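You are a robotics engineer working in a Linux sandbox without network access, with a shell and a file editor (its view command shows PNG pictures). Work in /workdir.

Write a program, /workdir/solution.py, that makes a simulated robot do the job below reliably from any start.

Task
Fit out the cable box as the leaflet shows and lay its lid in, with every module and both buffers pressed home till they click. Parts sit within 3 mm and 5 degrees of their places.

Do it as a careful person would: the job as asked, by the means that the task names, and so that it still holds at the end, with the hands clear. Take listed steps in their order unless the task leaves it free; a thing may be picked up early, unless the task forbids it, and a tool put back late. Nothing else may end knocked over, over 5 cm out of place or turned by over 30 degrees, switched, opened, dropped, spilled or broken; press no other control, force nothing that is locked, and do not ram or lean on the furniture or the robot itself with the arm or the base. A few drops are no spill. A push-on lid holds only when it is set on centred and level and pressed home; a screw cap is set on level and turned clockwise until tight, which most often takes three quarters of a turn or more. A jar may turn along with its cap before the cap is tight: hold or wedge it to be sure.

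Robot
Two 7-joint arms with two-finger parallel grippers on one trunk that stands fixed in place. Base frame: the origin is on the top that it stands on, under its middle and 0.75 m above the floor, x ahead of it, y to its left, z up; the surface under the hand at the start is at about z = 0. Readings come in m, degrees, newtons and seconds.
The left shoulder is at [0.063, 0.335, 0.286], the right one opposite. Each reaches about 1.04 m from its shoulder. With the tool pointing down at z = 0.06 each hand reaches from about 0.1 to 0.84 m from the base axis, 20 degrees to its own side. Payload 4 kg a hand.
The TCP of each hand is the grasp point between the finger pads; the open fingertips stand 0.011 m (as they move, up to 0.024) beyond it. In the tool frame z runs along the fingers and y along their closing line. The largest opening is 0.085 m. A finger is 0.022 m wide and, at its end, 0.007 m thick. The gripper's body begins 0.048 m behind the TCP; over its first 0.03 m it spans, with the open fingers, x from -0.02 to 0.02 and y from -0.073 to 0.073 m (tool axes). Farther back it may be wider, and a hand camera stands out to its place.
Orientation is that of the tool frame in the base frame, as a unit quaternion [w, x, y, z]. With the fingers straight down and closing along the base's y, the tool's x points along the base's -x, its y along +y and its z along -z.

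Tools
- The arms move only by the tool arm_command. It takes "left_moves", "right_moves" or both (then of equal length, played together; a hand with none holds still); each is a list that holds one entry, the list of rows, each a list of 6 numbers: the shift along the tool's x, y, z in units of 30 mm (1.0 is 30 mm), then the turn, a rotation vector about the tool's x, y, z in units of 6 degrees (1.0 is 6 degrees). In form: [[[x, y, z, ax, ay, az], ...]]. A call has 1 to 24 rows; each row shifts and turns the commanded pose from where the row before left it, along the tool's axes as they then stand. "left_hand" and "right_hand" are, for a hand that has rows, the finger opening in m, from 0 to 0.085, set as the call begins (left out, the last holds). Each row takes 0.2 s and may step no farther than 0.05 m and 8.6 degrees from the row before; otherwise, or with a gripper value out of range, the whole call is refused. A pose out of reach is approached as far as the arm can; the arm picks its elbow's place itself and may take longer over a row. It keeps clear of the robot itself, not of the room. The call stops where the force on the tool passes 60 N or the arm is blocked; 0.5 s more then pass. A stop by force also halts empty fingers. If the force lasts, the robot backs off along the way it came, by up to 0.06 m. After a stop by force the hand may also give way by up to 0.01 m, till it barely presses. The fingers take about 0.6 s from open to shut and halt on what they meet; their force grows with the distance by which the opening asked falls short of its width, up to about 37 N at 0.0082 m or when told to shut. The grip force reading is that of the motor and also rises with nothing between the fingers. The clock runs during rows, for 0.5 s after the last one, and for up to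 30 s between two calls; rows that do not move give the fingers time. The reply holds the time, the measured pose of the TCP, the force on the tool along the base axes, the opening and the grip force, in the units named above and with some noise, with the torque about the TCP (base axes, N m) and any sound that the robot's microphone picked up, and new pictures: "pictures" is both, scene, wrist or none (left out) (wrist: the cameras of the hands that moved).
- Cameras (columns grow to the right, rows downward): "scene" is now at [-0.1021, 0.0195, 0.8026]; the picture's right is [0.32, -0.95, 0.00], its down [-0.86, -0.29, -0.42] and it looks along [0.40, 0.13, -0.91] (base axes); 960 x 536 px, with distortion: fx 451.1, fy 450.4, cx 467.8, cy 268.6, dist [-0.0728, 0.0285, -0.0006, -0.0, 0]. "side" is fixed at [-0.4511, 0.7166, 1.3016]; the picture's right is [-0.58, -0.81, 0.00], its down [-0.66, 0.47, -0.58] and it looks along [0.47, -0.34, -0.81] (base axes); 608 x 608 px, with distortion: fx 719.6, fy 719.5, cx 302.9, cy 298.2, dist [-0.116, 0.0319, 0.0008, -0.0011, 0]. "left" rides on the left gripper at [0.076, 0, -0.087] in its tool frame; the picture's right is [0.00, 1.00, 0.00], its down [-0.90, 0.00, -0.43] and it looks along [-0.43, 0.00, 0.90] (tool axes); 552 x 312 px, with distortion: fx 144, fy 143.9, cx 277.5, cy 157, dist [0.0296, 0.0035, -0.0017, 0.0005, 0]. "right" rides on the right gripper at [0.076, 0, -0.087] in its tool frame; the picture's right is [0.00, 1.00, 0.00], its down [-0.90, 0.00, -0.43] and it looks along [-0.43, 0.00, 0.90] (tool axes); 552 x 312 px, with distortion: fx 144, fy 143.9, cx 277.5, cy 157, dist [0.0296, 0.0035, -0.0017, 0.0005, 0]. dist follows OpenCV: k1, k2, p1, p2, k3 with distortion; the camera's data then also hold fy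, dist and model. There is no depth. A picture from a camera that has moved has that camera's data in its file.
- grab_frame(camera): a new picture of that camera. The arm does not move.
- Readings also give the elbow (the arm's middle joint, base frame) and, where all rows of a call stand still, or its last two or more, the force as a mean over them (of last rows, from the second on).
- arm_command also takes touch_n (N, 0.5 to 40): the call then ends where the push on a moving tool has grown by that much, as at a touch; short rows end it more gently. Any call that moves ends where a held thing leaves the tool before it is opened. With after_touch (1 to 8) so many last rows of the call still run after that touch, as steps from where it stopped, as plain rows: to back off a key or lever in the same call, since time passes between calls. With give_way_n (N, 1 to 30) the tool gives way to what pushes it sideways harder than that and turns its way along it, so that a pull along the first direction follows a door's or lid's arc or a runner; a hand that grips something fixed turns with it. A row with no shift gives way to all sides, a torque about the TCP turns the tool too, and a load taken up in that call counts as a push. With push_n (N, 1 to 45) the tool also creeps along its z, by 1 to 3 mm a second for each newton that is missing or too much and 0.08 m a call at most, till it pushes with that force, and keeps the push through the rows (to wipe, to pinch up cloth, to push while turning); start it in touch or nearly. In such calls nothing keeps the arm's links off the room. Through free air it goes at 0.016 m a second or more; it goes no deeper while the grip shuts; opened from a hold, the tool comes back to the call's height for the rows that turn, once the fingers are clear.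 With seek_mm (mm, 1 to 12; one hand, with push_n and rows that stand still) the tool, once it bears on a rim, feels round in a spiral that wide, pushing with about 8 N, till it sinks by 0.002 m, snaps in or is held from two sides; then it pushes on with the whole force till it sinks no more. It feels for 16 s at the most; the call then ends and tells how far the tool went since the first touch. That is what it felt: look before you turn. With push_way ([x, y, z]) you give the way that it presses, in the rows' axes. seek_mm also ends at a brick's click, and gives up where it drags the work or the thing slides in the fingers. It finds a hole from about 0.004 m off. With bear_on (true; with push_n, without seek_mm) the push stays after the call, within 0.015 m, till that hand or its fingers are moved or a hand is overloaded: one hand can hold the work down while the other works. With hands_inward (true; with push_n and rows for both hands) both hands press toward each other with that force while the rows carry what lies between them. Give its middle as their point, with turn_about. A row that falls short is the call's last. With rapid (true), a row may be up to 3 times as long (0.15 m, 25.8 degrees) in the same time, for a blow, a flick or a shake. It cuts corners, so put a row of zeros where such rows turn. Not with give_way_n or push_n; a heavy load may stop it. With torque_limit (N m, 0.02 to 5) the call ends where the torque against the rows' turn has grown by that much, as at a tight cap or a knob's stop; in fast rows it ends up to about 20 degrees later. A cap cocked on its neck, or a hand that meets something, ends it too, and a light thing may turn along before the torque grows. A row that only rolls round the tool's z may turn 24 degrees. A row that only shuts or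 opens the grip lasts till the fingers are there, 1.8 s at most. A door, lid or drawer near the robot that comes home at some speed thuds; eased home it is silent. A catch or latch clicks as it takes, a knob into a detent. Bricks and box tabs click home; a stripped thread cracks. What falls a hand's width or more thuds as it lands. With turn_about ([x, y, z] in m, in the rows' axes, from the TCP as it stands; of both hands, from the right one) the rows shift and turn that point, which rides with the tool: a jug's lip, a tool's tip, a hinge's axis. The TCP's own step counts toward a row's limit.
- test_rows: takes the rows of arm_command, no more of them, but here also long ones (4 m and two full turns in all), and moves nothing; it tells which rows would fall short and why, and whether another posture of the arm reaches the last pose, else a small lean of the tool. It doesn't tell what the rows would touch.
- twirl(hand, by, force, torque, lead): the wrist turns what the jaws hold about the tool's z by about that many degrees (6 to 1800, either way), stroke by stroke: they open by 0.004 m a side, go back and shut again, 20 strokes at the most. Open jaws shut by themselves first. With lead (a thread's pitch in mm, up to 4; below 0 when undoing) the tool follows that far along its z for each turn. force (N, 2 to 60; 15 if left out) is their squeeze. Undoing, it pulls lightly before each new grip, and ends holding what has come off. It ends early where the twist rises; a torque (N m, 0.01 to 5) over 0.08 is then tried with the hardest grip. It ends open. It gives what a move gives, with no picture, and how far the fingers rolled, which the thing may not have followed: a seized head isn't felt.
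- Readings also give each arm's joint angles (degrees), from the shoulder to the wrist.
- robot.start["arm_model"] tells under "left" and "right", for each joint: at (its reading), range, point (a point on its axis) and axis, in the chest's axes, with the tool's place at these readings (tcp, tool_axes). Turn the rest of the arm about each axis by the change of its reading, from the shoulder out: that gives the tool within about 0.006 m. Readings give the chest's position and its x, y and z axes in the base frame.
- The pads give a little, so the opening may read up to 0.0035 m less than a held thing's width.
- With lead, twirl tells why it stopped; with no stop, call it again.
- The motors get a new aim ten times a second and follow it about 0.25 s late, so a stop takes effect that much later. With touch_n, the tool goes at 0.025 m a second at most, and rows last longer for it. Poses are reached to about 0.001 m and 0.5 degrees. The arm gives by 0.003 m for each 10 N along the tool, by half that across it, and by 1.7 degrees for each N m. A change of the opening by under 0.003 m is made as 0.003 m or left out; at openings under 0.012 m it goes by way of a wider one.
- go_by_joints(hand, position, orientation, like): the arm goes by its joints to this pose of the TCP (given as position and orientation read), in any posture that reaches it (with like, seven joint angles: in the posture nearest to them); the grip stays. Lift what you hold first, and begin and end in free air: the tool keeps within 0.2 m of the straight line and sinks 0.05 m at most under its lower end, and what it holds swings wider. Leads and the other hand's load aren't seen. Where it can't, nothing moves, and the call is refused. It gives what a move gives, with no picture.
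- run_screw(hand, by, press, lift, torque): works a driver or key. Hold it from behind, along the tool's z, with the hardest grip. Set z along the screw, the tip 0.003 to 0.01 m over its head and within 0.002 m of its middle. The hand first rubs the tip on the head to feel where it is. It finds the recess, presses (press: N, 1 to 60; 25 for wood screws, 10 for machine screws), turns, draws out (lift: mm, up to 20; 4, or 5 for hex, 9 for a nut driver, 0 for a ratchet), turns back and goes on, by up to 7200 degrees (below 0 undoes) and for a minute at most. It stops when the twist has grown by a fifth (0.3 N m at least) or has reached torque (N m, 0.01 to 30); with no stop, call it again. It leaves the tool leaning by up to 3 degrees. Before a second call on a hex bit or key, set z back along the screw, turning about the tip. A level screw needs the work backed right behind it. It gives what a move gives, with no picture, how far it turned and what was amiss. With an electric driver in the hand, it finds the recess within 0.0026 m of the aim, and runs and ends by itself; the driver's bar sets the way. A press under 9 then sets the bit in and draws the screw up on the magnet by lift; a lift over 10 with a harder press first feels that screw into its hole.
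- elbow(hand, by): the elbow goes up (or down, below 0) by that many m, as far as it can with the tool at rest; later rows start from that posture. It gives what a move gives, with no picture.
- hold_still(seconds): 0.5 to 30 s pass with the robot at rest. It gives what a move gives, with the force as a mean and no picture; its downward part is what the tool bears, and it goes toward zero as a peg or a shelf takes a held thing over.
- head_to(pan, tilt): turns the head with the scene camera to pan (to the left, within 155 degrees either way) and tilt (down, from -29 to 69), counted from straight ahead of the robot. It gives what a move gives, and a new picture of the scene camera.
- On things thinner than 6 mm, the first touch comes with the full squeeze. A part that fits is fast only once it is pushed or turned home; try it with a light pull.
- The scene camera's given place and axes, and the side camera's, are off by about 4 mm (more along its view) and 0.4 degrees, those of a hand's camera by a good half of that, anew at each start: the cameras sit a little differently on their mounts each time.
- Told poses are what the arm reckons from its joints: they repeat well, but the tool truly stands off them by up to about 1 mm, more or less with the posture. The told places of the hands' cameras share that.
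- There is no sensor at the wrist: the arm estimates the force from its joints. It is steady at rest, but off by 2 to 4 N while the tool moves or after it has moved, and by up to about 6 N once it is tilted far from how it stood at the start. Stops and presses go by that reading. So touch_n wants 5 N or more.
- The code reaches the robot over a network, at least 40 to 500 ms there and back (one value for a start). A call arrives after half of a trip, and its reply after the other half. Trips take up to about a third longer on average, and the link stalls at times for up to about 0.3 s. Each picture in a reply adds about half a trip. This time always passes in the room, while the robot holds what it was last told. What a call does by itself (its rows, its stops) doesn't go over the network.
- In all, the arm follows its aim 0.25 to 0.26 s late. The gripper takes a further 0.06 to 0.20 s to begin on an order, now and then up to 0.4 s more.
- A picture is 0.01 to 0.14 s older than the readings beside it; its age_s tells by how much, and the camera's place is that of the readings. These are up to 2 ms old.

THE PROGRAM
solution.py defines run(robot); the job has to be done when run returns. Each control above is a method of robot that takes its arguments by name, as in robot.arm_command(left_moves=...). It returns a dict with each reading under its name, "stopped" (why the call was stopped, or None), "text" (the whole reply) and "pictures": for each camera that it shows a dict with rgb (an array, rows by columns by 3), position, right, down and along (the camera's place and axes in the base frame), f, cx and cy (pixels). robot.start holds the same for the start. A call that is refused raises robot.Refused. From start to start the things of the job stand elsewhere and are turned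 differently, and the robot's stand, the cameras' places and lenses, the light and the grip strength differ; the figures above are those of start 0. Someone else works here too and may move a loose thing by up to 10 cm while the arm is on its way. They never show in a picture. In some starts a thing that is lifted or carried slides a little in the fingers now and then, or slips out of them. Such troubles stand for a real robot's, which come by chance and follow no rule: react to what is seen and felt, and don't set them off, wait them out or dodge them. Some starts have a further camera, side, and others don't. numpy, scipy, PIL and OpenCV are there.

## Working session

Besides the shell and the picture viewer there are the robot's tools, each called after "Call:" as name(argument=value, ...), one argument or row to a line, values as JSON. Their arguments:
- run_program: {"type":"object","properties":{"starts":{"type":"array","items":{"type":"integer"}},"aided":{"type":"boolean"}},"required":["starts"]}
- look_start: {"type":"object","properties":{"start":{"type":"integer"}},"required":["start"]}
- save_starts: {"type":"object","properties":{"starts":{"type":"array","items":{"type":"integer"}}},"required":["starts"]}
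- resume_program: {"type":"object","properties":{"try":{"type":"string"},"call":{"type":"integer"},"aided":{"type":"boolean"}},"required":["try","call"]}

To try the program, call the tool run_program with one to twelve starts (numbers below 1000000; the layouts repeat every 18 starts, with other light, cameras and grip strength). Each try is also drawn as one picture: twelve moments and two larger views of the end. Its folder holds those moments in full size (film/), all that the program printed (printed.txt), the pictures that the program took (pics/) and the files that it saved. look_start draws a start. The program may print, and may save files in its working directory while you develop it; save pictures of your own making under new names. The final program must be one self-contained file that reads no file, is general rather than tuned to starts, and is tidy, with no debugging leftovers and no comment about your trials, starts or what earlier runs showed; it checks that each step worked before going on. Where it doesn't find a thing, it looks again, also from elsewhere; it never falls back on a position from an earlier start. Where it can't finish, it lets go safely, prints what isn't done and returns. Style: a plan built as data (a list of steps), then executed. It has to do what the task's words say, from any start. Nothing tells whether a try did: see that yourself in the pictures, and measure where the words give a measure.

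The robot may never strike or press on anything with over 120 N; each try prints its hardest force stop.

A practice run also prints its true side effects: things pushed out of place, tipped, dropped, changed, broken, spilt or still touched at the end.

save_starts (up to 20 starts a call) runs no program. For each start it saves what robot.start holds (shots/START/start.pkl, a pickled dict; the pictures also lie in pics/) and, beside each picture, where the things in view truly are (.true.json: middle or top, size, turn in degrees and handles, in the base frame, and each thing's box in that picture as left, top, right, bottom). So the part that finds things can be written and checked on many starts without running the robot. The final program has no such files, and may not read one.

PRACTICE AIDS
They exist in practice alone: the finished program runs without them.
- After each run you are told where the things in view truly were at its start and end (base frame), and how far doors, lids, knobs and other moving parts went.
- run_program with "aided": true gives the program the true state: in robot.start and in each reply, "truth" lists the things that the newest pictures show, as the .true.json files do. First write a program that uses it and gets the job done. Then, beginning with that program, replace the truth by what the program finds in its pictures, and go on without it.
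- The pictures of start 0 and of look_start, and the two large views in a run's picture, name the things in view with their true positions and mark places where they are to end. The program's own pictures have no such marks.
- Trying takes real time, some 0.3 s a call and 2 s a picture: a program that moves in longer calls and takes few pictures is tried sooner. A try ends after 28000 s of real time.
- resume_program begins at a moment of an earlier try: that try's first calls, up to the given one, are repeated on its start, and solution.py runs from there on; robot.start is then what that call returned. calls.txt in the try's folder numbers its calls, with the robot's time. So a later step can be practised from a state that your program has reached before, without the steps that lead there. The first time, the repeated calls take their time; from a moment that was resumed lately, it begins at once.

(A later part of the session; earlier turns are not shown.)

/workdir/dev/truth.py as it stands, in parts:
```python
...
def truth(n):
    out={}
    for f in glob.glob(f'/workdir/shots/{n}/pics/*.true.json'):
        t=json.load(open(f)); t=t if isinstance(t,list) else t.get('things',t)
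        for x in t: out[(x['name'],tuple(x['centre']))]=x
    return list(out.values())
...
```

```bash
cd /workdir && cat src/60_survey.py src/62_search.py dev/harness.py dev/x_survey.py dev/rec.py dev/fake.py dev/truth.py dev/t_detect.py dev/build.py dev/vis.py
```

```text
# ---------------------------------------------------------------- where to look from

HAND_CAMERA = pose((0.076, 0, -0.087), np.transpose([(0, 1, 0), (-0.9026, 0, -0.4305), (-0.4305, 0, 0.9026)]))
SURVEY_HEIGHT = 0.17


def in_sight(tool, points, blinds):
    """Which points a hand's camera would show well, clear of its fingers."""
    camera = tool @ HAND_CAMERA
    x, y, z = within(camera, points).T
    shown = (np.abs(x) < 1.45 * z) & (y > -0.9 * z) & (y < 0.06 * z) & (x * x + y * y + z * z < 0.39 ** 2)
    shown[shown] = ~blinds.hide(camera[:3, 3], points[shown])
    return shown


def blinds_of(body, but=()):
    """What stands on the table and may hide things."""
    return (MAST + joined(foot_solids(arm.chain) for arm in body.arms)
            + LEAFLET_SOLIDS.moved(body.bench.leaflet) + body.bench.solids(but))


def survey(body, earlier=(), around=None):
    """Views that cover the table, or its part around a point, above all where the earlier ones do not."""
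    bench, blinds = body.bench, blinds_of(body)
    cells = bench.chart(0.025, 0.02).points(bench.height + 0.01).reshape(-1, 3)
    cells = cells[blinds.gaps(cells) > 0.012]
    if around is not None:
        cells = cells[np.linalg.norm((cells - around)[:, :2], axis=1) < 0.17]
    need = np.where(within(bench.leaflet, cells)[:, 1] < -0.06, 1.0, 0.3)
    for view in earlier:
        shown = view.sees(cells) & (view.grain(cells) < 2.7 * MM) & ~blinds.hide(view.eye, cells)
        need[shown] *= 0.6
    tools = np.array([pose(point) @ turn(z=yaw) @ DOWN for yaw in range(0, 360, 45)
                      for point in bench.chart(0.09, 0.02).points(bench.height + SURVEY_HEIGHT).reshape(-1, 3)])
    stands = []
    for arm in body.arms:
        clearance = arm.clearance(WIDE_OPEN)
        postures, costs = clearance.postures(tools[:, None])
        usable = np.flatnonzero(costs < 1)
        stands += [(arm, postures[index], costs[index], in_sight(tools[index], cells, blinds))
                   for index in usable[clearance.of_hand(tools[usable]) > 0.035]]
    chosen, enough = [], 0.006 * need.sum()
    while stands and len(chosen) < (12 if around is None else 4):
        arm, posture, _, shown = max(stands, key=lambda stand: need[stand[3]].sum() * (1 - 0.4 * stand[2]))
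        if need[shown].sum() <= enough:
            break
        need[shown] *= 0.2
        chosen.append((arm, posture))
        stands = [stand for stand in stands if stand[0] is not arm or np.abs(stand[1] - posture).max() > 20]
    views = []
    for arm in sorted(body.arms, key=lambda arm: arm.parked):
        postures = sorted((posture for owner, posture in chosen if owner is arm), key=lambda posture: posture[0])
        for posture in postures:
            with suppress(Trouble):
                arm.travel(posture)
                views.append(arm.look())
    return views
# ---------------------------------------------------------------- finding things in views

OVERLAP = 8 * MM


def ramp(values, low, high):
    return np.clip((values - low) / (high - low), 0, 1)


def tinted(colour, tints):
    """From 0 to 1, how well tints, the logarithms of colours over the table's, go with a colour's name."""
    red, green, blue = np.moveaxis(tints, -1, 0)
    if colour == "red":
        return ramp(red - green, 0.35, 0.6)
    if colour == "blue":
        return ramp(blue - red, 0.35, 0.6)
    if colour == "wood":
        return ramp(red - blue, 0.2, 0.35) * ramp(red - green, 0.55, 0.4)
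    plain = ramp(np.abs(red - blue), 0.45, 0.3)
    return plain * (ramp(green, -0.4, -0.85) if colour == "black" else ramp(green, -0.95, -0.6))


def standing_out(values, reach):
    """By how much each cell of a map exceeds its surroundings, where it is not part of a line or a border."""
    sides = [ndimage.shift(values, spoke[:2] * reach, order=0, mode="nearest") for spoke in spokes(24)]
    return values - np.minimum(sides[:12], sides[12:]).max(0)


class Evidence:
    """Views, with what is known to stand in them, against which many poses of a part are scored at once."""

    def __init__(self, bench, views, blinds):
        self.bench, self.blinds, self.depths, self.tints = bench, blinds, {}, {}
        table = bench.chart(0.015, 0.03).points(bench.height)
        for view in views:
            self.depths[view] = np.minimum(view.robot_depths, view.depths(blinds) + 2 * MM)
            bare = table[view.sees(table, self.depths[view])]
            if len(bare) > 5:
                shades = view.shades()
                self.tints[view] = shades - np.percentile(sample(shades, view.pixels(bare)), 60, axis=0).astype("f")
        self.views = list(self.tints)

    def nearest(self, point, count):
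        """The views that show a point most finely."""
        points = point + CORNERS * 8 * MM
        shares = {view: view.sees(points, self.depths[view]).mean() for view in self.views}
        return sorted((view for view in self.views if shares[view] >= 0.5),
                      key=lambda view: view.grain(point) / shares[view])[:count]

    def laid(self, chart, height, read):
        """The mean over the views of what `read` makes of their tints, laid on a chart at a height over the table."""
        points, total, weight = chart.points(self.bench.height + height), 0, 0.3
        for view in self.views:
            pixels = view.pixels(points)
            seen = view.sees(points, self.depths[view], pixels)
            if seen.any():
                share = seen * np.minimum(2.5 * MM / view.grain(points), 1) ** 2
                total, weight = total + share * read(view, sample(self.tints[view], pixels), seen), weight + share
        return total / weight + np.zeros(points.shape[:2])

    def scores(self, kind, places, views, tolerance):
        edges, sights, showing = kind.shape.sketch
        usable = np.flatnonzero(showing.mean(0) > 0.02)[:36 if tolerance > 3 * MM else 180]
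        axes, origins = places[:, :3, :3].transpose(0, 2, 1), places[:, None, :3, 3]
        points, ways = edges[usable, 0] @ axes + origins, edges[usable, 1] @ axes * MM
        skin = (0.75 * edges[:20, 0] + 0.25 * kind.shape.middle) @ axes + origins
        total = 0
        for view in views:
            grain = view.grain(origins[0, 0])
            blur = max(tolerance / grain - 0.5, 0.1)
            field = cv2.GaussianBlur(view.ridges, (0, 0), blur) * np.float32(np.hypot(1, blur))
            eyes = ((view.eye - origins) @ places[:, :3, :3])[:, 0] - kind.shape.middle
            pixels = view.pixels(points)
            along = as_complex(view.pixels(points + ways) - pixels)
            lengths = np.abs(along) * showing[(eyes @ sights.T).argmax(1)][:, usable]
            shown = lengths * view.sees(points, self.depths[view] + 4 * MM, pixels)
            match = (as_complex(sample(field, pixels)) * along.conj() / (along + 1e-6)).real
            score = (shown * np.clip(match, -0.3, 1)).sum(1) / (0.7 * shown.sum(1) + 0.3 * lengths.sum(1) + 1e-6)
            if kind.colour:
                pixels = view.pixels(skin)
                seen = view.sees(skin, self.depths[view], pixels)
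                agreeing = (seen * tinted(kind.colour, sample(self.tints[view], pixels))).sum(1) / (seen.sum(1) + 0.5)
                score = score * (0.2 + 0.8 * agreeing ** 2)
            total = total + score
        return total / len(views)

    def hunt(self, kind, seeds, freedom, views, tolerance):
        """Narrow many rough poses down to the one that fits best."""
        random = np.random.default_rng(0)
        shape, places = kind.shape, np.array(seeds)
        free = np.abs(freedom).sum(1) > 0
        while True:
            scores = self.scores(kind, places, views, tolerance)
            places = places[np.argsort(-scores)[:8 * free.sum()]]
            if tolerance < MM:
                break
            tolerance *= 0.65 if free.sum() < 6 else 0.8
            copies = np.repeat(places, 4 * free.sum(), 0)
            changes = random.normal(size=(len(copies), 6)) * free * tolerance
            middles = copies[:, :3, :3] @ shape.middle + copies[:, :3, 3] + changes[:, :3]
            copies[:, :3, :3] = Rotation.from_rotvec(changes[:, 3:] / shape.radius).as_matrix() @ copies[:, :3, :3]
            copies[:, :3, 3] = middles - copies[:, :3, :3] @ shape.middle
            places = np.concatenate([places, copies])
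        guess = fit(shape, places[0], views, freedom, self.blinds, reaches=(2, 1.5, 1.5))
        if self.blinds.gaps(carry(guess.place, shape.edges[:, 0])).min() > -OVERLAP:
            guess.score = np.sqrt(max(self.scores(kind, guess.place[None], views, MM)[0], 0) * guess.support)
        return guess

    def resting(self, kind, spot):
        """The best pose of a small part that lies on the table at about this spot, on whichever face."""
        views = self.nearest(spot, 3)
        if not views:
            return None
        step = kind.shape.radius / 4.5
        seeds = np.array([pose((spot[0] + x * step, spot[1] + y * step, self.bench.height)) @ turn(z=yaw)
                          for x, y in itertools.product(range(-2, 3), repeat=2) for yaw in range(0, 360, 15)])
        guesses = [self.hunt(kind, seeds @ rest, LEVEL, views, 0.6 * step) for rest in kind.shape.rests]
        self.all = guesses
        return max(guesses, key=lambda guess: guess.score)

    def spots(self, kind):
        """Places on the table where a small part of this kind may lie, the likeliest first."""
        def cue(view, tints, seen):
            if kind.colour != "white":
                return tinted(kind.colour, tints)
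            grey, near = tints.mean(2), np.ones((5, 5), np.uint8)
            alone = cv2.erode((seen * tinted("white", tints)).astype("f"), near) if kind is BUFFER else 1
            return alone * ramp(cv2.dilate(grey, near) - cv2.erode(grey, near), 0.08, 0.35)

        chart, size = self.bench.chart(3 * MM, 0.01), kind.shape.radius / (3 * MM)
        height = carry(kind.shape.rests[0], kind.shape.middle)[2] * 1.3
        points = chart.points(self.bench.height + height)
        cues = self.laid(chart, height, cue) * (self.blinds.gaps(points - (0, 0, height / 2)) > height / 2 + 2 * MM)
        blobs = standing_out(cv2.GaussianBlur(cues, (0, 0), size / 4), 1.2 * size + 3)
        peaks = (blobs == ndimage.maximum_filter(blobs, int(2 * size) + 3)) & (blobs > 0.08)
        self.peak = np.sort(blobs[peaks])[::-1]
        return points[peaks][np.argsort(-blobs[peaks])]

    def large(self, kind, freedom):
        """The best pose on the table of the box, the frame or the lid."""
        chart, edges = self.bench.chart(4 * MM), kind.shape.edges
        edges = edges[(np.abs(edges[:, 1, 2]) < 0.5) & kind.shape.showing(np.array([0, 0, 9]), edges)]
        levels = np.round(edges[:, 0, 2] / 0.02)
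        layers, vacant = [], self.blinds.gaps(chart.points(self.bench.height + 10 * MM)) > 7.5 * MM
        for level in np.unique(levels):
            points, ways, _ = edges[levels == level].transpose(1, 0, 2)
            field = self.laid(chart, points[:, 2].mean(), lambda view, tints, seen: as_complex(ridges(tints, seen)))
            layers.append((ndimage.gaussian_filter(field * vacant, 0.7), points, as_complex(ways) ** 2))
        best = raised(chart.sweep(layers, 2, 3)[0], self.bench.height)
        views = sorted(self.views, key=lambda view: -view.sees(carry(best, edges[:, 0])).mean() / view.grain(best[:3, 3]))
        guesses = [self.hunt(kind, [best @ turn(z=flip)] * 40, freedom, views[:5], 6 * MM) for flip in (0, 180)]
        self.all = guesses
        return max(guesses, key=lambda guess: guess.support)
import pickle as _pickle, time as _time, os as _os
_LOG = open("log.txt", "w"); _T0 = _time.process_time(); _N = [0, 0]
def say(*a): print(*a, file=_LOG, flush=True)
def P(T):
    if T is None: return "None"
    return "(%.1f %.1f %.1f | yaw %.1f tilt %.1f)" % (*T[:3, 3] * 1000, heading(T[:, 1]) - 90, np.degrees(np.arccos(np.clip(abs(T[2, 2]), -1, 1))))
_call = Body.call
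def _logged(self, control, **kw):
    hand = kw.get("hand") or ("left" if "left_moves" in kw else "right")
    short = {k: (len(v[0]) if k.endswith("moves") else np.round(v, 3 if k != "like" else 0).tolist() if not isinstance(v, str) else v) for k, v in kw.items() if k not in ("position", "orientation")}
    try: r = _call(self, control, **kw)
    except Trouble as e:
        say("   c", control, short, "REFUSED", e); raise
    _N[0] += 1
    if r.get("truth"): self.truth = r["truth"]
    extra = [l for l in r["text"].split("\n") if l.startswith("heard")]
    if "left_position" in r:
        a = self.arms[HANDS.index(hand)]
        say("   c%d t%.0f cpu%.0f" % (_N[0], r["t"], _time.process_time() - _T0), control[:3], short, P(a.tool), "q", a.read("joint angles").round().astype(int).tolist(), "F", r[hand + "_ft_force"], "w%.1f" % (r[hand + "_grip_width"] * 1000), extra or "", (r["stopped"] or "")[:150], [l for l in r["text"].split("\n") if "sank" in l or "felt" in l or "spiral" in l] if "seek_mm" in kw else "")
    else: say("   c%d" % _N[0], control, short, r["text"][:200] if control == "test_rows" else "")
    return r
Body.call = _logged
_views = Body.views
def _kept(self, reply):
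    vs = _views(self, reply)
    for v in vs:
        v.number = _N[1]; _N[1] += 1
        meta = dict(tools={a.name: a.tool for a in self.arms}, openings={a.name: a.opening for a in self.arms}, call=_N[0], height=self.bench.height, leaflet=self.bench.leaflet,
                    things=[(t.kind.name, t.place, t.fitted) for t in self.bench.things], truth=reply.get("truth"), holds={a.name: (a.held.kind.name, a.hold) for a in self.arms if a.held})
        with open("views.pkl", "ab") as f: _pickle.dump(({**{k: x for k, x in v.__dict__.items()}, "mounts": dict(v.mounts)}, meta), f)
        say("   view", v.number, v.camera)
    return vs
Body.views = _kept
def run(robot):
    bench = Bench([]); body = Body(robot, bench)
    views = body.views(robot.start)
    bench.leaflet = find_leaflet(views); say(P(bench.leaflet), robot.start["left_orientation"], _os.getpid(), _os.getcwd())
    body.arms[1].park(); views += body.overview()
    views += survey(body, views)
    views += body.overview()
from sol import *
import pickle,glob,vis
def P(T):
    if T is None: return "None"
    return "(%.1f %.1f %.1f | yaw %.1f tilt %.1f)" % (*T[:3, 3] * 1000, wrapped(heading(T[:, 1]) - 90), np.degrees(np.arccos(np.clip(T[2, 2], -1, 1))))
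def load(run,shared=None,upto=10**9):
    d=sorted(glob.glob(f'/workdir/runs/*{run}'))[-1]; out=[]
    with open(d+'/views.pkl','rb') as f:
        while len(out)<upto:
            try: a,meta=pickle.load(f)
            except EOFError: break
            v=View.__new__(View); v.__dict__.update(a); v.meta=meta
            if 'robot' not in a: v.robot=MAST+joined(hand_solids(meta['openings'][h]).moved(meta['tools'][h]) for h in HANDS)
            v.mounts=shared if shared is not None else defaultdict(pose,v.mounts); out.append(v)
    return out
def draw(v,items=(),z=2,at=None,r=60,label=None,mask=False,g=0.7):
    im=vis.enh(v.rgb,g)
    if mask:
        m=cv2.resize((v.robot_depths<8).astype(np.uint8),None,fx=4,fy=4,interpolation=cv2.INTER_NEAREST)[2:,2:]; m=np.pad(m,((0,8),(0,8)))[:im.shape[0],:im.shape[1]]>0; im[m]=im[m]*0.6+np.array([0,90,0])
    o=np.zeros(2) if at is None else v.pixels(np.array([at]))[0]-r
    size=(im.shape[1]*z,im.shape[0]*z) if at is None else (2*r*z,2*r*z)
    im=cv2.warpAffine(im,np.array([[z,0,-z*o[0]],[0,z,-z*o[1]]],float),tuple(map(int,size)),flags=cv2.INTER_CUBIC)
    for it in items:
        shape,place=it[:2]
        if place is None: continue
        e=shape.edges[shape.showing(within(place,v.eye),shape.edges)]
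        if len(e):
            for u in (v.pixels(carry(place,e[:,0]))-o)*z: 
                if 0<=u[0]<size[0]-1 and 0<=u[1]<size[1]-1: im[int(round(u[1])),int(round(u[0]))]=it[2] if len(it)>2 else (255,0,255)
    cv2.putText(im,f'{v.number} {v.camera}' if label is None else str(label),(3,14),0,0.45,(255,255,0),1)
    return im
KINDS={k.name:k for k in (BOX,FRAME,LID,SWITCH,CHARGER,HOLDER,SOCKET,GROMMET,DATA,BUFFER)}
from rec import *; from truth import *
LP=pickle.load(open('/workdir/dev/leaflets.pkl','rb'))
class Fake:
    class Refused(Exception): pass
    def __init__(s,n): s.start=start(n); s.r=dict(s.start); s.n=0
    def go_by_joints(s,hand,position,orientation,like):
        s.r={**s.r,hand+'_position':position,hand+'_orientation':orientation,hand+'_joint angles':like}; s.n+=1; return s.r
    def arm_command(s,**k): return {**s.r,'pictures':{'left':s.start['pictures']['left']}}
import json,glob,pickle
def start(n): return pickle.load(open(f'/workdir/shots/{n}/start.pkl','rb'))
def truth(n):
    out={}
    for f in glob.glob(f'/workdir/shots/{n}/pics/*.true.json'):
        t=json.load(open(f)); t=t if isinstance(t,list) else t.get('things',t)
        for x in t: out[(x['name'],tuple(x['centre']))]=x
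    return list(out.values())
ALL=list(range(21))+[22,27,36,37,38]
from fake import *
import time,sys
def near_truth(T,name,p):
    c=[x for x in T if name in x['name'] and (name not in('lid','buffer','box') or x['name'] in('flap lid','lid buffer','cable box')) and not(name=='lid' and 'buffer' in x['name'])]
    if not c: return ''
    x=min(c,key=lambda x:np.linalg.norm(p-x['centre'])); return '%s yaw %s'%(((p-x['centre'])*1000).round().astype(int).tolist(),x['yaw'])
if __name__=='__main__':
  for n in map(int,sys.argv[1:]):
    b=Bench([BOX,FRAME,LID,SWITCH,CHARGER,HOLDER,SOCKET,SOCKET,GROMMET,GROMMET,DATA,BUFFER,BUFFER]); V=load(f'start{n}',b.mounts); b.leaflet=V[-1].meta['leaflet']; body=Body(Fake(n%18),b); T=truth(n%18); V=[v for v in V[:-2] if v.number>3 or v.camera in HANDS]
    print('start',n)
    for th in b.things:
        t=time.time(); E=Evidence(b,V,blinds_of(body)); k=th.kind
        if k.colour is None:
            g=E.large(k,play((10,10,10),(0,0,10)) if k is BOX else LEVEL); info=[(round(x.support,2),round(x.score,2)) for x in E.all]
            if k is BOX: b.height=g.place[2,3]
        else:
            S=E.spots(k); gs=[]; info=[]
            for s,pk in zip(S[:4],E.peak):
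                x=E.resting(k,s)
                if x: gs.append(x); info.append('%.2f:'%pk+','.join('%.0f'%(y.score*100) for y in E.all))
            g=max(gs,key=lambda g:g.score)
        th.place=g.place
        print(' ',k.name[:6],P(g.place).split('|')[1],'sup %.2f'%g.support,near_truth(T,k.name.replace('buffer h','h'),th.middle),*[str(i).replace('np.float64','').replace('np.float32','') for i in info],'%.1fs'%(time.time()-t))
        if k is FRAME or th is b.things[-1]:
            t=time.time(); gs=adjust([Guess(x.shape,x.place,LEVEL,blinds_of(body,[x])) for x in b.known()],V,(6,5,4,3,2,1.5,1.5),b.mounts,3*MM)
            for x,g in zip(b.known(),gs): x.place=g.place
            b.height=gs[0].place[2,3]; print('  BA h %.1f'%(b.height*1000),[round(float(g.support),2) for g in gs],{c:np.r_[m[:3,3]*1000,twist(pose(),m)].round(1).tolist() for c,m in b.mounts.items() if c in HANDS},'%.1fs'%(time.time()-t))
    pickle.dump(([(x.kind.name,x.place) for x in b.known()],dict(b.mounts),b.height),open(f'det{n}.pkl','wb'))
import glob,sys,os
os.chdir('/workdir')
s='\n\n'.join(open(f).read() for f in sorted(glob.glob('src/*.py')))
open('dev/sol.py','w').write(s)
a=sys.argv[1:]
if a==['final']: open('solution.py','w').write(s)
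elif a: open('solution.py','w').write(s+''.join('\n\n'+open(f'dev/{n}.py').read() for n in a))
import numpy as np, cv2, pickle
def project(pic,P):
    P=np.asarray(P,float)-pic['position']
    z=P@np.asarray(pic['along']); x=P@np.asarray(pic['right'])/z; y=P@np.asarray(pic['down'])/z
    k1,k2,p1,p2,k3=pic['dist']; r2=x*x+y*y; k=1+k1*r2+k2*r2*r2+k3*r2**3
    xd=x*k+2*p1*x*y+p2*(r2+2*x*x); yd=y*k+p1*(r2+2*y*y)+2*p2*x*y
    u=pic['f']*xd+pic['cx']; v=pic['fy']*yd+pic['cy']
    bad=(z<=0.01)|(r2>8)
    return np.stack([np.where(bad,-1e3,u),np.where(bad,-1e3,v)],-1)
def rect(pic,c,ex,ey,w,h,res):
    U,V=np.meshgrid((np.arange(int(w/res))+.5)*res-w/2,(np.arange(int(h/res))+.5)*res-h/2)
    P=np.asarray(c)+U[...,None]*np.asarray(ex)+V[...,None]*np.asarray(ey)
    uv=project(pic,P).astype(np.float32)
    return cv2.remap(pic['rgb'],uv[...,0],uv[...,1],cv2.INTER_CUBIC),uv
def enh(im,g=0.6):
    im=im.astype(float); im=im/np.percentile(im.reshape(-1,3),95,axis=0)*0.85
    return (255*np.clip(im,0,1)**g).astype(np.uint8)
def sheet(ims,cols,path='dev/a.png'):
    h=max(i.shape[0] for i in ims); w=max(i.shape[1] for i in ims)
    rows=-(-len(ims)//cols); o=np.zeros((rows*h,cols*w,3),np.uint8)
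    for k,i in enumerate(ims):
        if i.ndim==2: i=np.dstack([i]*3)
        o[k//cols*h:k//cols*h+i.shape[0],k%cols*w:k%cols*w+i.shape[1]]=i
    cv2.imwrite(path,o[:,:,::-1])
def crop(pic,P,r=40,z=5,g=0.6,label=None):
    u,v=project(pic,P)
    M=np.array([[z,0,z*(r-u)],[0,z,z*(r-v)]],float)
    o=cv2.warpAffine(enh(pic['rgb'],g),M,(int(2*r*z),int(2*r*z)),flags=cv2.INTER_CUBIC)
    if label is not None: cv2.putText(o,str(label),(3,16),0,0.55,(255,255,0),1)
    return o
def gridview(pic,c,yaw,z,x0,x1,y0,y1,res=0.0002,g=0.7,step=10):
    a=np.radians(yaw); ex=np.array([np.cos(a),np.sin(a),0]); ey=np.array([-np.sin(a),np.cos(a),0])
    cc=np.array([c[0],c[1],z])+ex*(x0+x1)/2000+ey*(y0+y1)/2000
    p=dict(pic); p['rgb']=enh(pic['rgb'],g)
    im,_=rect(p,cc,ex,-ey,(x1-x0)/1000,(y1-y0)/1000,res)
    for x in range(-(-x0//step)*step,x1,step):
        u=int((x-x0)/1000/res); cv2.putText(im,str(x),(u-10,10),0,0.35,(255,0,0),1)
        for y in range(-(-y0//step)*step,y1,step):
            v=int((y1-y)/1000/res); cv2.circle(im,(u,v),1,(255,0,0),-1)
            if x==-(-x0//step)*step: cv2.putText(im,str(y),(0,v+4),0,0.35,(255,0,0),1)
    return im
```

View /workdir/start0/pics/000_scene.png

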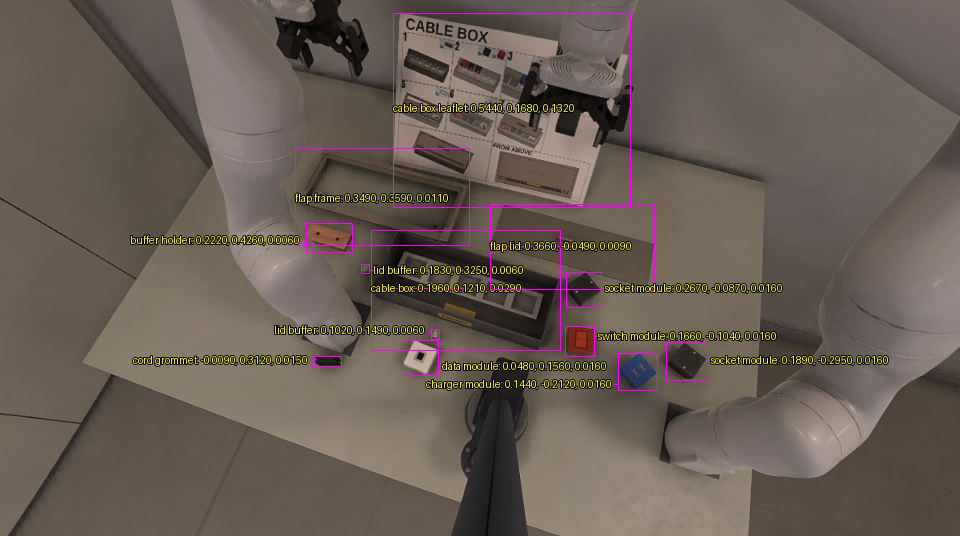

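```bash
cd /workdir && ls runs && sed -n 1,60p dev/base0.py && ls runs/010_start0 && tail -40 runs/010_start0/calls.txt | cut -c1-260
```

```text
002_start4
003_start0
004_start0
006_start0
007_start0
008_start0
009_start0
010_start0
011_start0
012_start12
012_start2
012_start3
012_start5
012_start6
012_start7
013_start108
013_start109
013_start110
013_start111
013_start112
013_start113
import numpy as np, pickle
from scipy.spatial.transform import Rotation as Rot
def q2R(q): return Rot.from_quat([q[1],q[2],q[3],q[0]]).as_matrix()
def Rz(d): return Rot.from_euler('z',d,degrees=True).as_matrix()
def Ry(d): return Rot.from_euler('y',d,degrees=True).as_matrix()
def Rx(d): return Rot.from_euler('x',d,degrees=True).as_matrix()
DOWN=np.diag([-1.,1,-1])
CAM=np.array([0.076,0,-0.087])
class B:
    def __init__(s,robot):
        s.r=robot; s.last=robot.start; s.shots=[]; s.cmd={h:s.pose(h) for h in ('left','right')}; s.log=open('log.txt','w')
    def say(s,*a): print(*a,file=s.log,flush=True)
    def pose(s,h): return np.array(s.last[h+'_position']),q2R(s.last[h+'_orientation'])
    def rows(s,h,p,R,step=0.045,p0=None,R0=None,turn=8):
        if p0 is None: p0,R0=s.cmd[h]
        p=np.array(p,float)
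        rv=Rot.from_matrix(R0.T@R).as_rotvec(degrees=True)
        n=int(max(1,np.ceil(np.linalg.norm(p-p0)/step),np.ceil(np.linalg.norm(rv)/turn)))
        rows=[]
        for i in range(n):
            Ri=R0@Rot.from_rotvec(rv*i/n,degrees=True).as_matrix()
            rows.append(list(map(float,[*(Ri.T@(p-p0)/n/0.03),*(rv/n/6)])))
        return rows
    def move(s,h,p,R,step=0.045,still=0,grip=None,**kw):
        rows=s.rows(h,p,R,step)+[[0.]*6]*still; p=np.array(p,float)
        if grip is not None: kw[h+'_hand']=grip
        for i in range(0,len(rows),24):
            s.last=s.r.arm_command(**{h+'_moves':[rows[i:i+24]]},**kw)
            if s.last['stopped']: break
        p1,R1=s.pose(h)
        s.cmd[h]=(p,R) if not s.last['stopped'] and np.linalg.norm(p1-p)<0.005 else (p1,R1)
        s.say('move',h,np.round(p,4),'err',np.round((p1-p)*1000,1),np.round(Rot.from_matrix(R1.T@R).as_rotvec(degrees=True),2),s.last['stopped'],s.last[h+'_joint angles'],s.last[h+'_ft_force'],s.last[h+'_grip_width'],s.last['t'],s.extra())
        return s.last
    def extra(s):
        return [l for l in s.last['text'].split('\n') if not l.startswith(('left','right','t:','chest','head'))]
    def snap(s,c,tag=''):
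        r=s.r.grab_frame(camera=c); pic=r['pictures'][c]
        if c in ('left','right'): pic['tool']=s.pose(c); pic['width']=s.last[c+'_grip_width']
        pic['q']={h:s.last[h+'_joint angles'] for h in ('left','right')}; pic['tools']={h:s.pose(h) for h in ('left','right')}
        s.shots.append((tag,c,pic,r.get('truth'))); return r
    def save(s): pickle.dump(s.shots,open('shots.pkl','wb'))
    def gj(b,h,p,R,sw=0,bend=1):
        d=b.r.start
        if not hasattr(b,'C'): b.C={k:Chain(d['arm_model'][k],pose(d['chest position'],np.transpose(d['chest axes']))) for k in HANDS}
        like,sl=b.C[h].solve([pose(p,R)],sw,bend); t=b.last['t']; q=Rot.from_matrix(R).as_quat()
        try: b.last=b.r.go_by_joints(hand=h,position=list(map(float,p)),orientation=[float(q[3]),*map(float,q[:3])],like=like[0].tolist())
        except b.r.Refused as e: b.say('refused',e,like.round(0),sl); return
        b.cmd[h]=(np.array(p,float),R)
        b.say('gj',like[0].round(1),b.last[h+'_joint angles'],b.last[h+'_position'],round(b.last['t']-t,1),b.last['stopped'],b.extra())
calls.txt
film
film.png
log.txt
pics
printed.txt
shots.pkl
solution.py
145 267.0 s grab_frame
146 267.1 s grab_frame
147 278.1 s go_by_joints
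148 280.3 s arm_command
149 280.5 s grab_frame
150 280.6 s grab_frame
151 284.7 s arm_command
152 284.8 s grab_frame
153 284.9 s grab_frame
154 302.2 s arm_command
155 302.3 s grab_frame
156 302.4 s grab_frame
157 304.1 s arm_command
158 306.1 s arm_command
159 306.2 s grab_frame
160 308.6 s go_by_joints
161 309.8 s arm_command
162 311.4 s arm_command
163 311.4 s grab_frame
164 315.3 s arm_command
165 318.3 s arm_command
166 318.4 s grab_frame
167 319.8 s arm_command
168 326.7 s go_by_joints
169 328.1 s arm_command
170 329.5 s arm_command
171 330.9 s arm_command
172 333.3 s arm_command
173 333.4 s grab_frame
174 333.5 s grab_frame
175 335.5 s arm_command
176 337.5 s arm_command
177 337.6 s grab_frame
178 341.4 s arm_command
179 341.5 s grab_frame
180 342.8 s arm_command
181 344.5 s arm_command
182 344.6 s grab_frame
183 346.5 s arm_command
184 346.6 s grab_frame
```

```bash
cd /workdir && cut -c1-900 runs/011_start0/log.txt | tail -22; echo; sed -n '/^def run/,$p' runs/011_start0/solution.py | cut -c1-260
```

```text
  T lid buffer [0.158, -0.008, 0.053] 7.0 2 [0.044, 0.062]
move right [ 0.1755 -0.0079  0.07  ] err [ 0.2 -0.1  3.3] [0.03 0.36 0.11] None [46.4, 40.7, -2.6, 109.7, -27.9, 56.1, -28.0] [1.2, -0.4, 8.3] 0.0125 296.2 []
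  R -4 [0.1757, -0.008, 0.0733] [1.2, -0.4, 8.3] [-0.08, 0.09, -0.03] 0.0125 36.2 296.2 []
move right [ 0.1755 -0.0079  0.068 ] err [0.3 0.1 5. ] [0.03 0.36 0.11] None [46.3, 40.9, -2.6, 109.6, -27.9, 56.2, -27.9] [1.3, -0.9, 13.0] 0.0125 298.0 []
  R -6 [0.1758, -0.0078, 0.073] [1.3, -0.9, 13.0] [-0.09, 0.17, -0.03] 0.0125 37.0 298.0 []
  T lid buffer [0.183, 0.325, 0.006] 153.0 91 [-0.001, 0.013]
  T lid buffer [0.158, -0.008, 0.053] 7.0 2 [0.043, 0.062]
move right [ 0.1755 -0.0079  0.066 ] err [0.4 0.1 6.4] [0.03 0.11 0.11] None [46.5, 40.7, -2.6, 109.8, -27.8, 55.8, -28.0] [2.5, -2.7, 31.0] 0.0125 300.9 ['heard: snap']
  R -8 [0.1759, -0.0078, 0.0724] [2.5, -2.7, 31.0] [-0.19, 0.18, 0.23] 0.0125 37.3 300.9 ['heard: snap']
move right [ 0.1755 -0.0079  0.064 ] err [0.5 0.1 8.2] [0.18 0.36 0.19] None [46.4, 41.0, -2.6, 109.5, -27.8, 56.1, -27.9] [2.5, -4.5, 50.9] 0.0125 303.9 []
  R -10 [0.176, -0.0078, 0.0722] [2.5, -4.5, 50.9] [-0.32, 0.3, 0.22] 0.0125 36.3 303.9 []
  T lid buffer [0.183, 0.325, 0.006] 153.0 91 [-0.001, 0.013]
  T lid buffer [0.158, -0.008, 0.052] 7.0 2 [0.043, 0.061]
move right [ 0.1755 -0.0079  0.073 ] err [ 0.4  0.1 -0.7] [0.18 0.36 0.19] None [46.4, 40.9, -2.6, 109.5, -27.8, 56.1, -28.0] [4.0, -3.6, 50.8] 0.0125 305.4 []
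  R back [0.1759, -0.0078, 0.0723] [4.0, -3.6, 50.8] [-0.38, 0.48, 0.24] 0.0125 36.4 305.4 []
  R open [0.176, -0.0077, 0.0726] [0.8, 1.5, 1.4] [-0.3, -0.16, -0.07] 0.0194 0.1 307.6 []
  T lid buffer [0.183, 0.325, 0.006] 153.0 91 [-0.001, 0.013]
  T lid buffer [0.158, -0.009, 0.051] 8.0 0 [0.043, 0.06]
move right [ 0.1755 -0.0079  0.124 ] err [ -2.1  -0.2 -20.3] [-0.1  -0.83 -0.33] None [47.3, 36.1, -2.2, 109.8, -26.8, 58.9, -31.2] [1.4, 0.2, 0.3] 0.0194 309.5 []
  T flap frame [0.195, 0.121, 0.054] -91.0 0 [0.043, 0.065]
  T lid buffer [0.183, 0.325, 0.006] 153.0 91 [-0.001, 0.013]
  T lid buffer [0.158, -0.009, 0.051] 8.0 0 [0.043, 0.06]

def run(robot):
    b=X(robot); h='right'
    p,R=b.pose(h)
    for k in (2,1,0,-1,-2,-3,-4,-6,-8,-10):
        b.move(h,p+[0,0,k*0.001],R,step=0.001,still=3); b.rep(h,k)
        if k in(-3,-6,-10): b.truth('lid buffer')
    b.move(h,p+[0,0,-0.001],R,step=0.003,still=3); b.rep(h,'back')
    b.still(h,2,grip=0.019); b.rep(h,'open'); b.truth('lid buffer')
    b.move(h,p+[0,0,0.05],R,step=0.01); b.truth('lid buffer','frame')
    b.save()
```

```bash
cd /workdir && grep -h -o "\['[^]]*\(sank\|felt\|spiral\|first touch\)[^]]*\]" runs/00[6-9]_start0/log.txt runs/01[01]_start0/log.txt | cut -c1-600 | sort | uniq | head -12; cat dev/leaflets.pkl | wc -c; cd dev && python -c "
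from truth import *
for x in truth(4): print(x)
" | cut -c1-250 | head -20
```

```text
['the left tool went since the first touch: [-0.0021, 0.0008, 0.0001]
['the right tool went since the first touch: [-0.0001, 0.0, -0.0051]
['the right tool went since the first touch: [-0.0008, 0.0009, -0.0148]
['the right tool went since the first touch: [0.0021, -0.0007, -0.0002]
3038
{'name': 'cable box', 'centre': [0.214, -0.392, 0.02], 'size': [0.32, 0.125, 0.058], 'yaw': -134.0, 'tilt': 0, 'foot_top_z': [-0.009, 0.049], 'box': [85, -10, 171, 37]}
{'name': 'cord grommet', 'centre': [-0.123, 0.013, 0.006], 'size': [0.012, 0.038, 0.03], 'yaw': 178.0, 'tilt': 0, 'foot_top_z': [-0.009, 0.021]}
{'name': 'cord grommet', 'centre': [-0.249, -0.048, 0.006], 'size': [0.012, 0.038, 0.03], 'yaw': 90.0, 'tilt': 0, 'foot_top_z': [-0.009, 0.021]}
{'name': 'flap frame', 'centre': [0.222, 0.044, 0.002], 'size': [0.336, 0.141, 0.022], 'yaw': -49.0, 'tilt': 0, 'foot_top_z': [-0.009, 0.013], 'box': [253, -1, 326, 46]}
{'name': 'flap lid', 'centre': [0.488, -0.227, 0.0], 'size': [0.318, 0.101, 0.018], 'yaw': -50.0, 'tilt': 0, 'foot_top_z': [-0.009, 0.009], 'box': [151, 21, 268, 149]}
{'name': 'switch module', 'centre': [0.421, -0.387, 0.008], 'size': [0.045, 0.045, 0.034], 'yaw': 90.0, 'tilt': 0, 'foot_top_z': [-0.009, 0.025], 'box': [98, 46, 144, 75]}
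{'name': 'socket module', 'centre': [0.571, -0.589, 0.008], 'size': [0.045, 0.045, 0.034], 'yaw': -47.0, 'tilt': 0, 'foot_top_z': [-0.009, 0.025], 'box': [43, 116, 88, 143]}
{'name': 'socket module', 'centre': [0.432, -0.526, 0.008], 'size': [0.045, 0.045, 0.034], 'yaw': -153.0, 'tilt': 0, 'foot_top_z': [-0.009, 0.025], 'box': [19, 43, 81, 82]}
{'name': 'charger module', 'centre': [0.138, -0.192, 0.008], 'size': [0.045, 0.045, 0.034], 'yaw': 28.0, 'tilt': 0, 'foot_top_z': [-0.009, 0.025]}
{'name': 'data module', 'centre': [0.498, -0.464, 0.008], 'size': [0.045, 0.045, 0.034], 'yaw': -40.0, 'tilt': 0, 'foot_top_z': [-0.009, 0.025], 'box': [82, 84, 124, 115]}
{'name': 'lid buffer', 'centre': [-0.074, -0.052, -0.002], 'size': [0.013, 0.013, 0.018], 'yaw': 80.0, 'tilt': 91, 'foot_top_z': [-0.009, 0.005]}
{'name': 'cable box leaflet', 'centre': [0.493, 0.044, 0.124], 'size': [0.42, 0.193, 0.265], 'yaw': -49.0, 'tilt': 0, 'foot_top_z': [-0.009, 0.257], 'box': [229, -27, 599, 255]}
```

```bash
cd /workdir && python dev/build.py && cd dev && time python t_detect.py 111 | cut -c1-230
```

```text
start 111
  box  yaw -46.2 tilt 0.0) sup 0.55 [-2, 1, 1] yaw -46.0 ((0.55), (0.43)) ((0.26), (0.21)) 1.8s
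  frame  yaw -53.5 tilt 0.0) sup 0.60 [-3, 3, 1] yaw -54.0 ((0.6), (0.47)) ((0.51), (0.4)) 1.2s
  BA h -11.3 [0.89, 0.76] {'right': [2.0, 0.4, -0.1, 0.2, 0.2, -0.0], 'left': [-0.8, 0.2, -3.1, -0.0, -0.1, 0.1]} 0.8s
  lid  yaw 130.1 tilt 0.0) sup 0.75 [-1, -2, -2] yaw -50.0 ((0.75), (0.61)) ((0.75), (0.58)) 1.0s
  switch  yaw -3.9 tilt 0.0) sup 0.88 [0, -1, -2] yaw 176.0 0.85:66,23,25,44 0.7s
  charge  yaw -134.0 tilt 0.0) sup 0.90 [-1, 0, -2] yaw -134.0 0.87:66,28,31,39 0.8s
  buffer  yaw 130.3 tilt 0.0) sup 0.91 [0, 0, -2] yaw -50.0 0.79:67,15 0.6s
  socket  yaw 15.7 tilt 0.0) sup 0.82 [-1, -1, -2] yaw -164.0 0.90:64,21,29,41 0.78:57,25,25,37 0.67:14,15,14,13 0.64:12,11,11,15 1.7s
  socket  yaw -158.1 tilt 0.0) sup 0.84 [-2, -1, -2] yaw 23.0 0.78:57,25,25,37 0.67:13,15,14,13 0.64:11,11,11,15 0.43:0,0,0,0 1.8s
  gromme  yaw -96.3 tilt 0.0) sup 0.92 [0, 0, -2] yaw -96.0 0.78:59,20,28,49 0.77:65,28,34,53 0.53:20,0,17,19 0.52:21,0,19,21 1.6s
  gromme  yaw -147.6 tilt 0.0) sup 0.86 [-1, 0, -2] yaw -147.0 0.78:59,21,28,49 0.53:20,0,17,19 0.52:21,0,19,21 0.48:18,17,18,19 1.5s
  data m  yaw 127.0 tilt 90.0) sup 0.50 [-62, 959, 4] yaw -54.0 0.64:0,15,17,0 0.64:36,38,41,33 0.63:9,7,6,9 0.59:19,19,12,19 1.8s
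  buffer  yaw 93.0 tilt 180.0) sup 0.66 [-3, -1, 1] yaw -157.0 0.85:27,25 0.85:38,42 0.64:20,21 0.58:17,13 1.1s
  buffer  yaw -119.6 tilt 90.0) sup 0.42 [-13, 2, -2] yaw 168.0 0.85:27,25 0.64:20,21 0.58:17,13 0.58:15,8 1.0s
  BA h -10.4 [0.89, 0.75, 0.75, 0.85, 0.87, 0.91, 0.82, 0.79, 0.9, 0.84, 0.54, 0.72, 0.53] {'right': [1.5, 0.7, -1.2, 0.2, 0.3, 0.0], 'left': [-1.2, 0.6, -3.8, 0.0, -0.0, 0.1]} 2.0s
real	0m20.152s
user	0m30.534s
sys	0m0.394s
```

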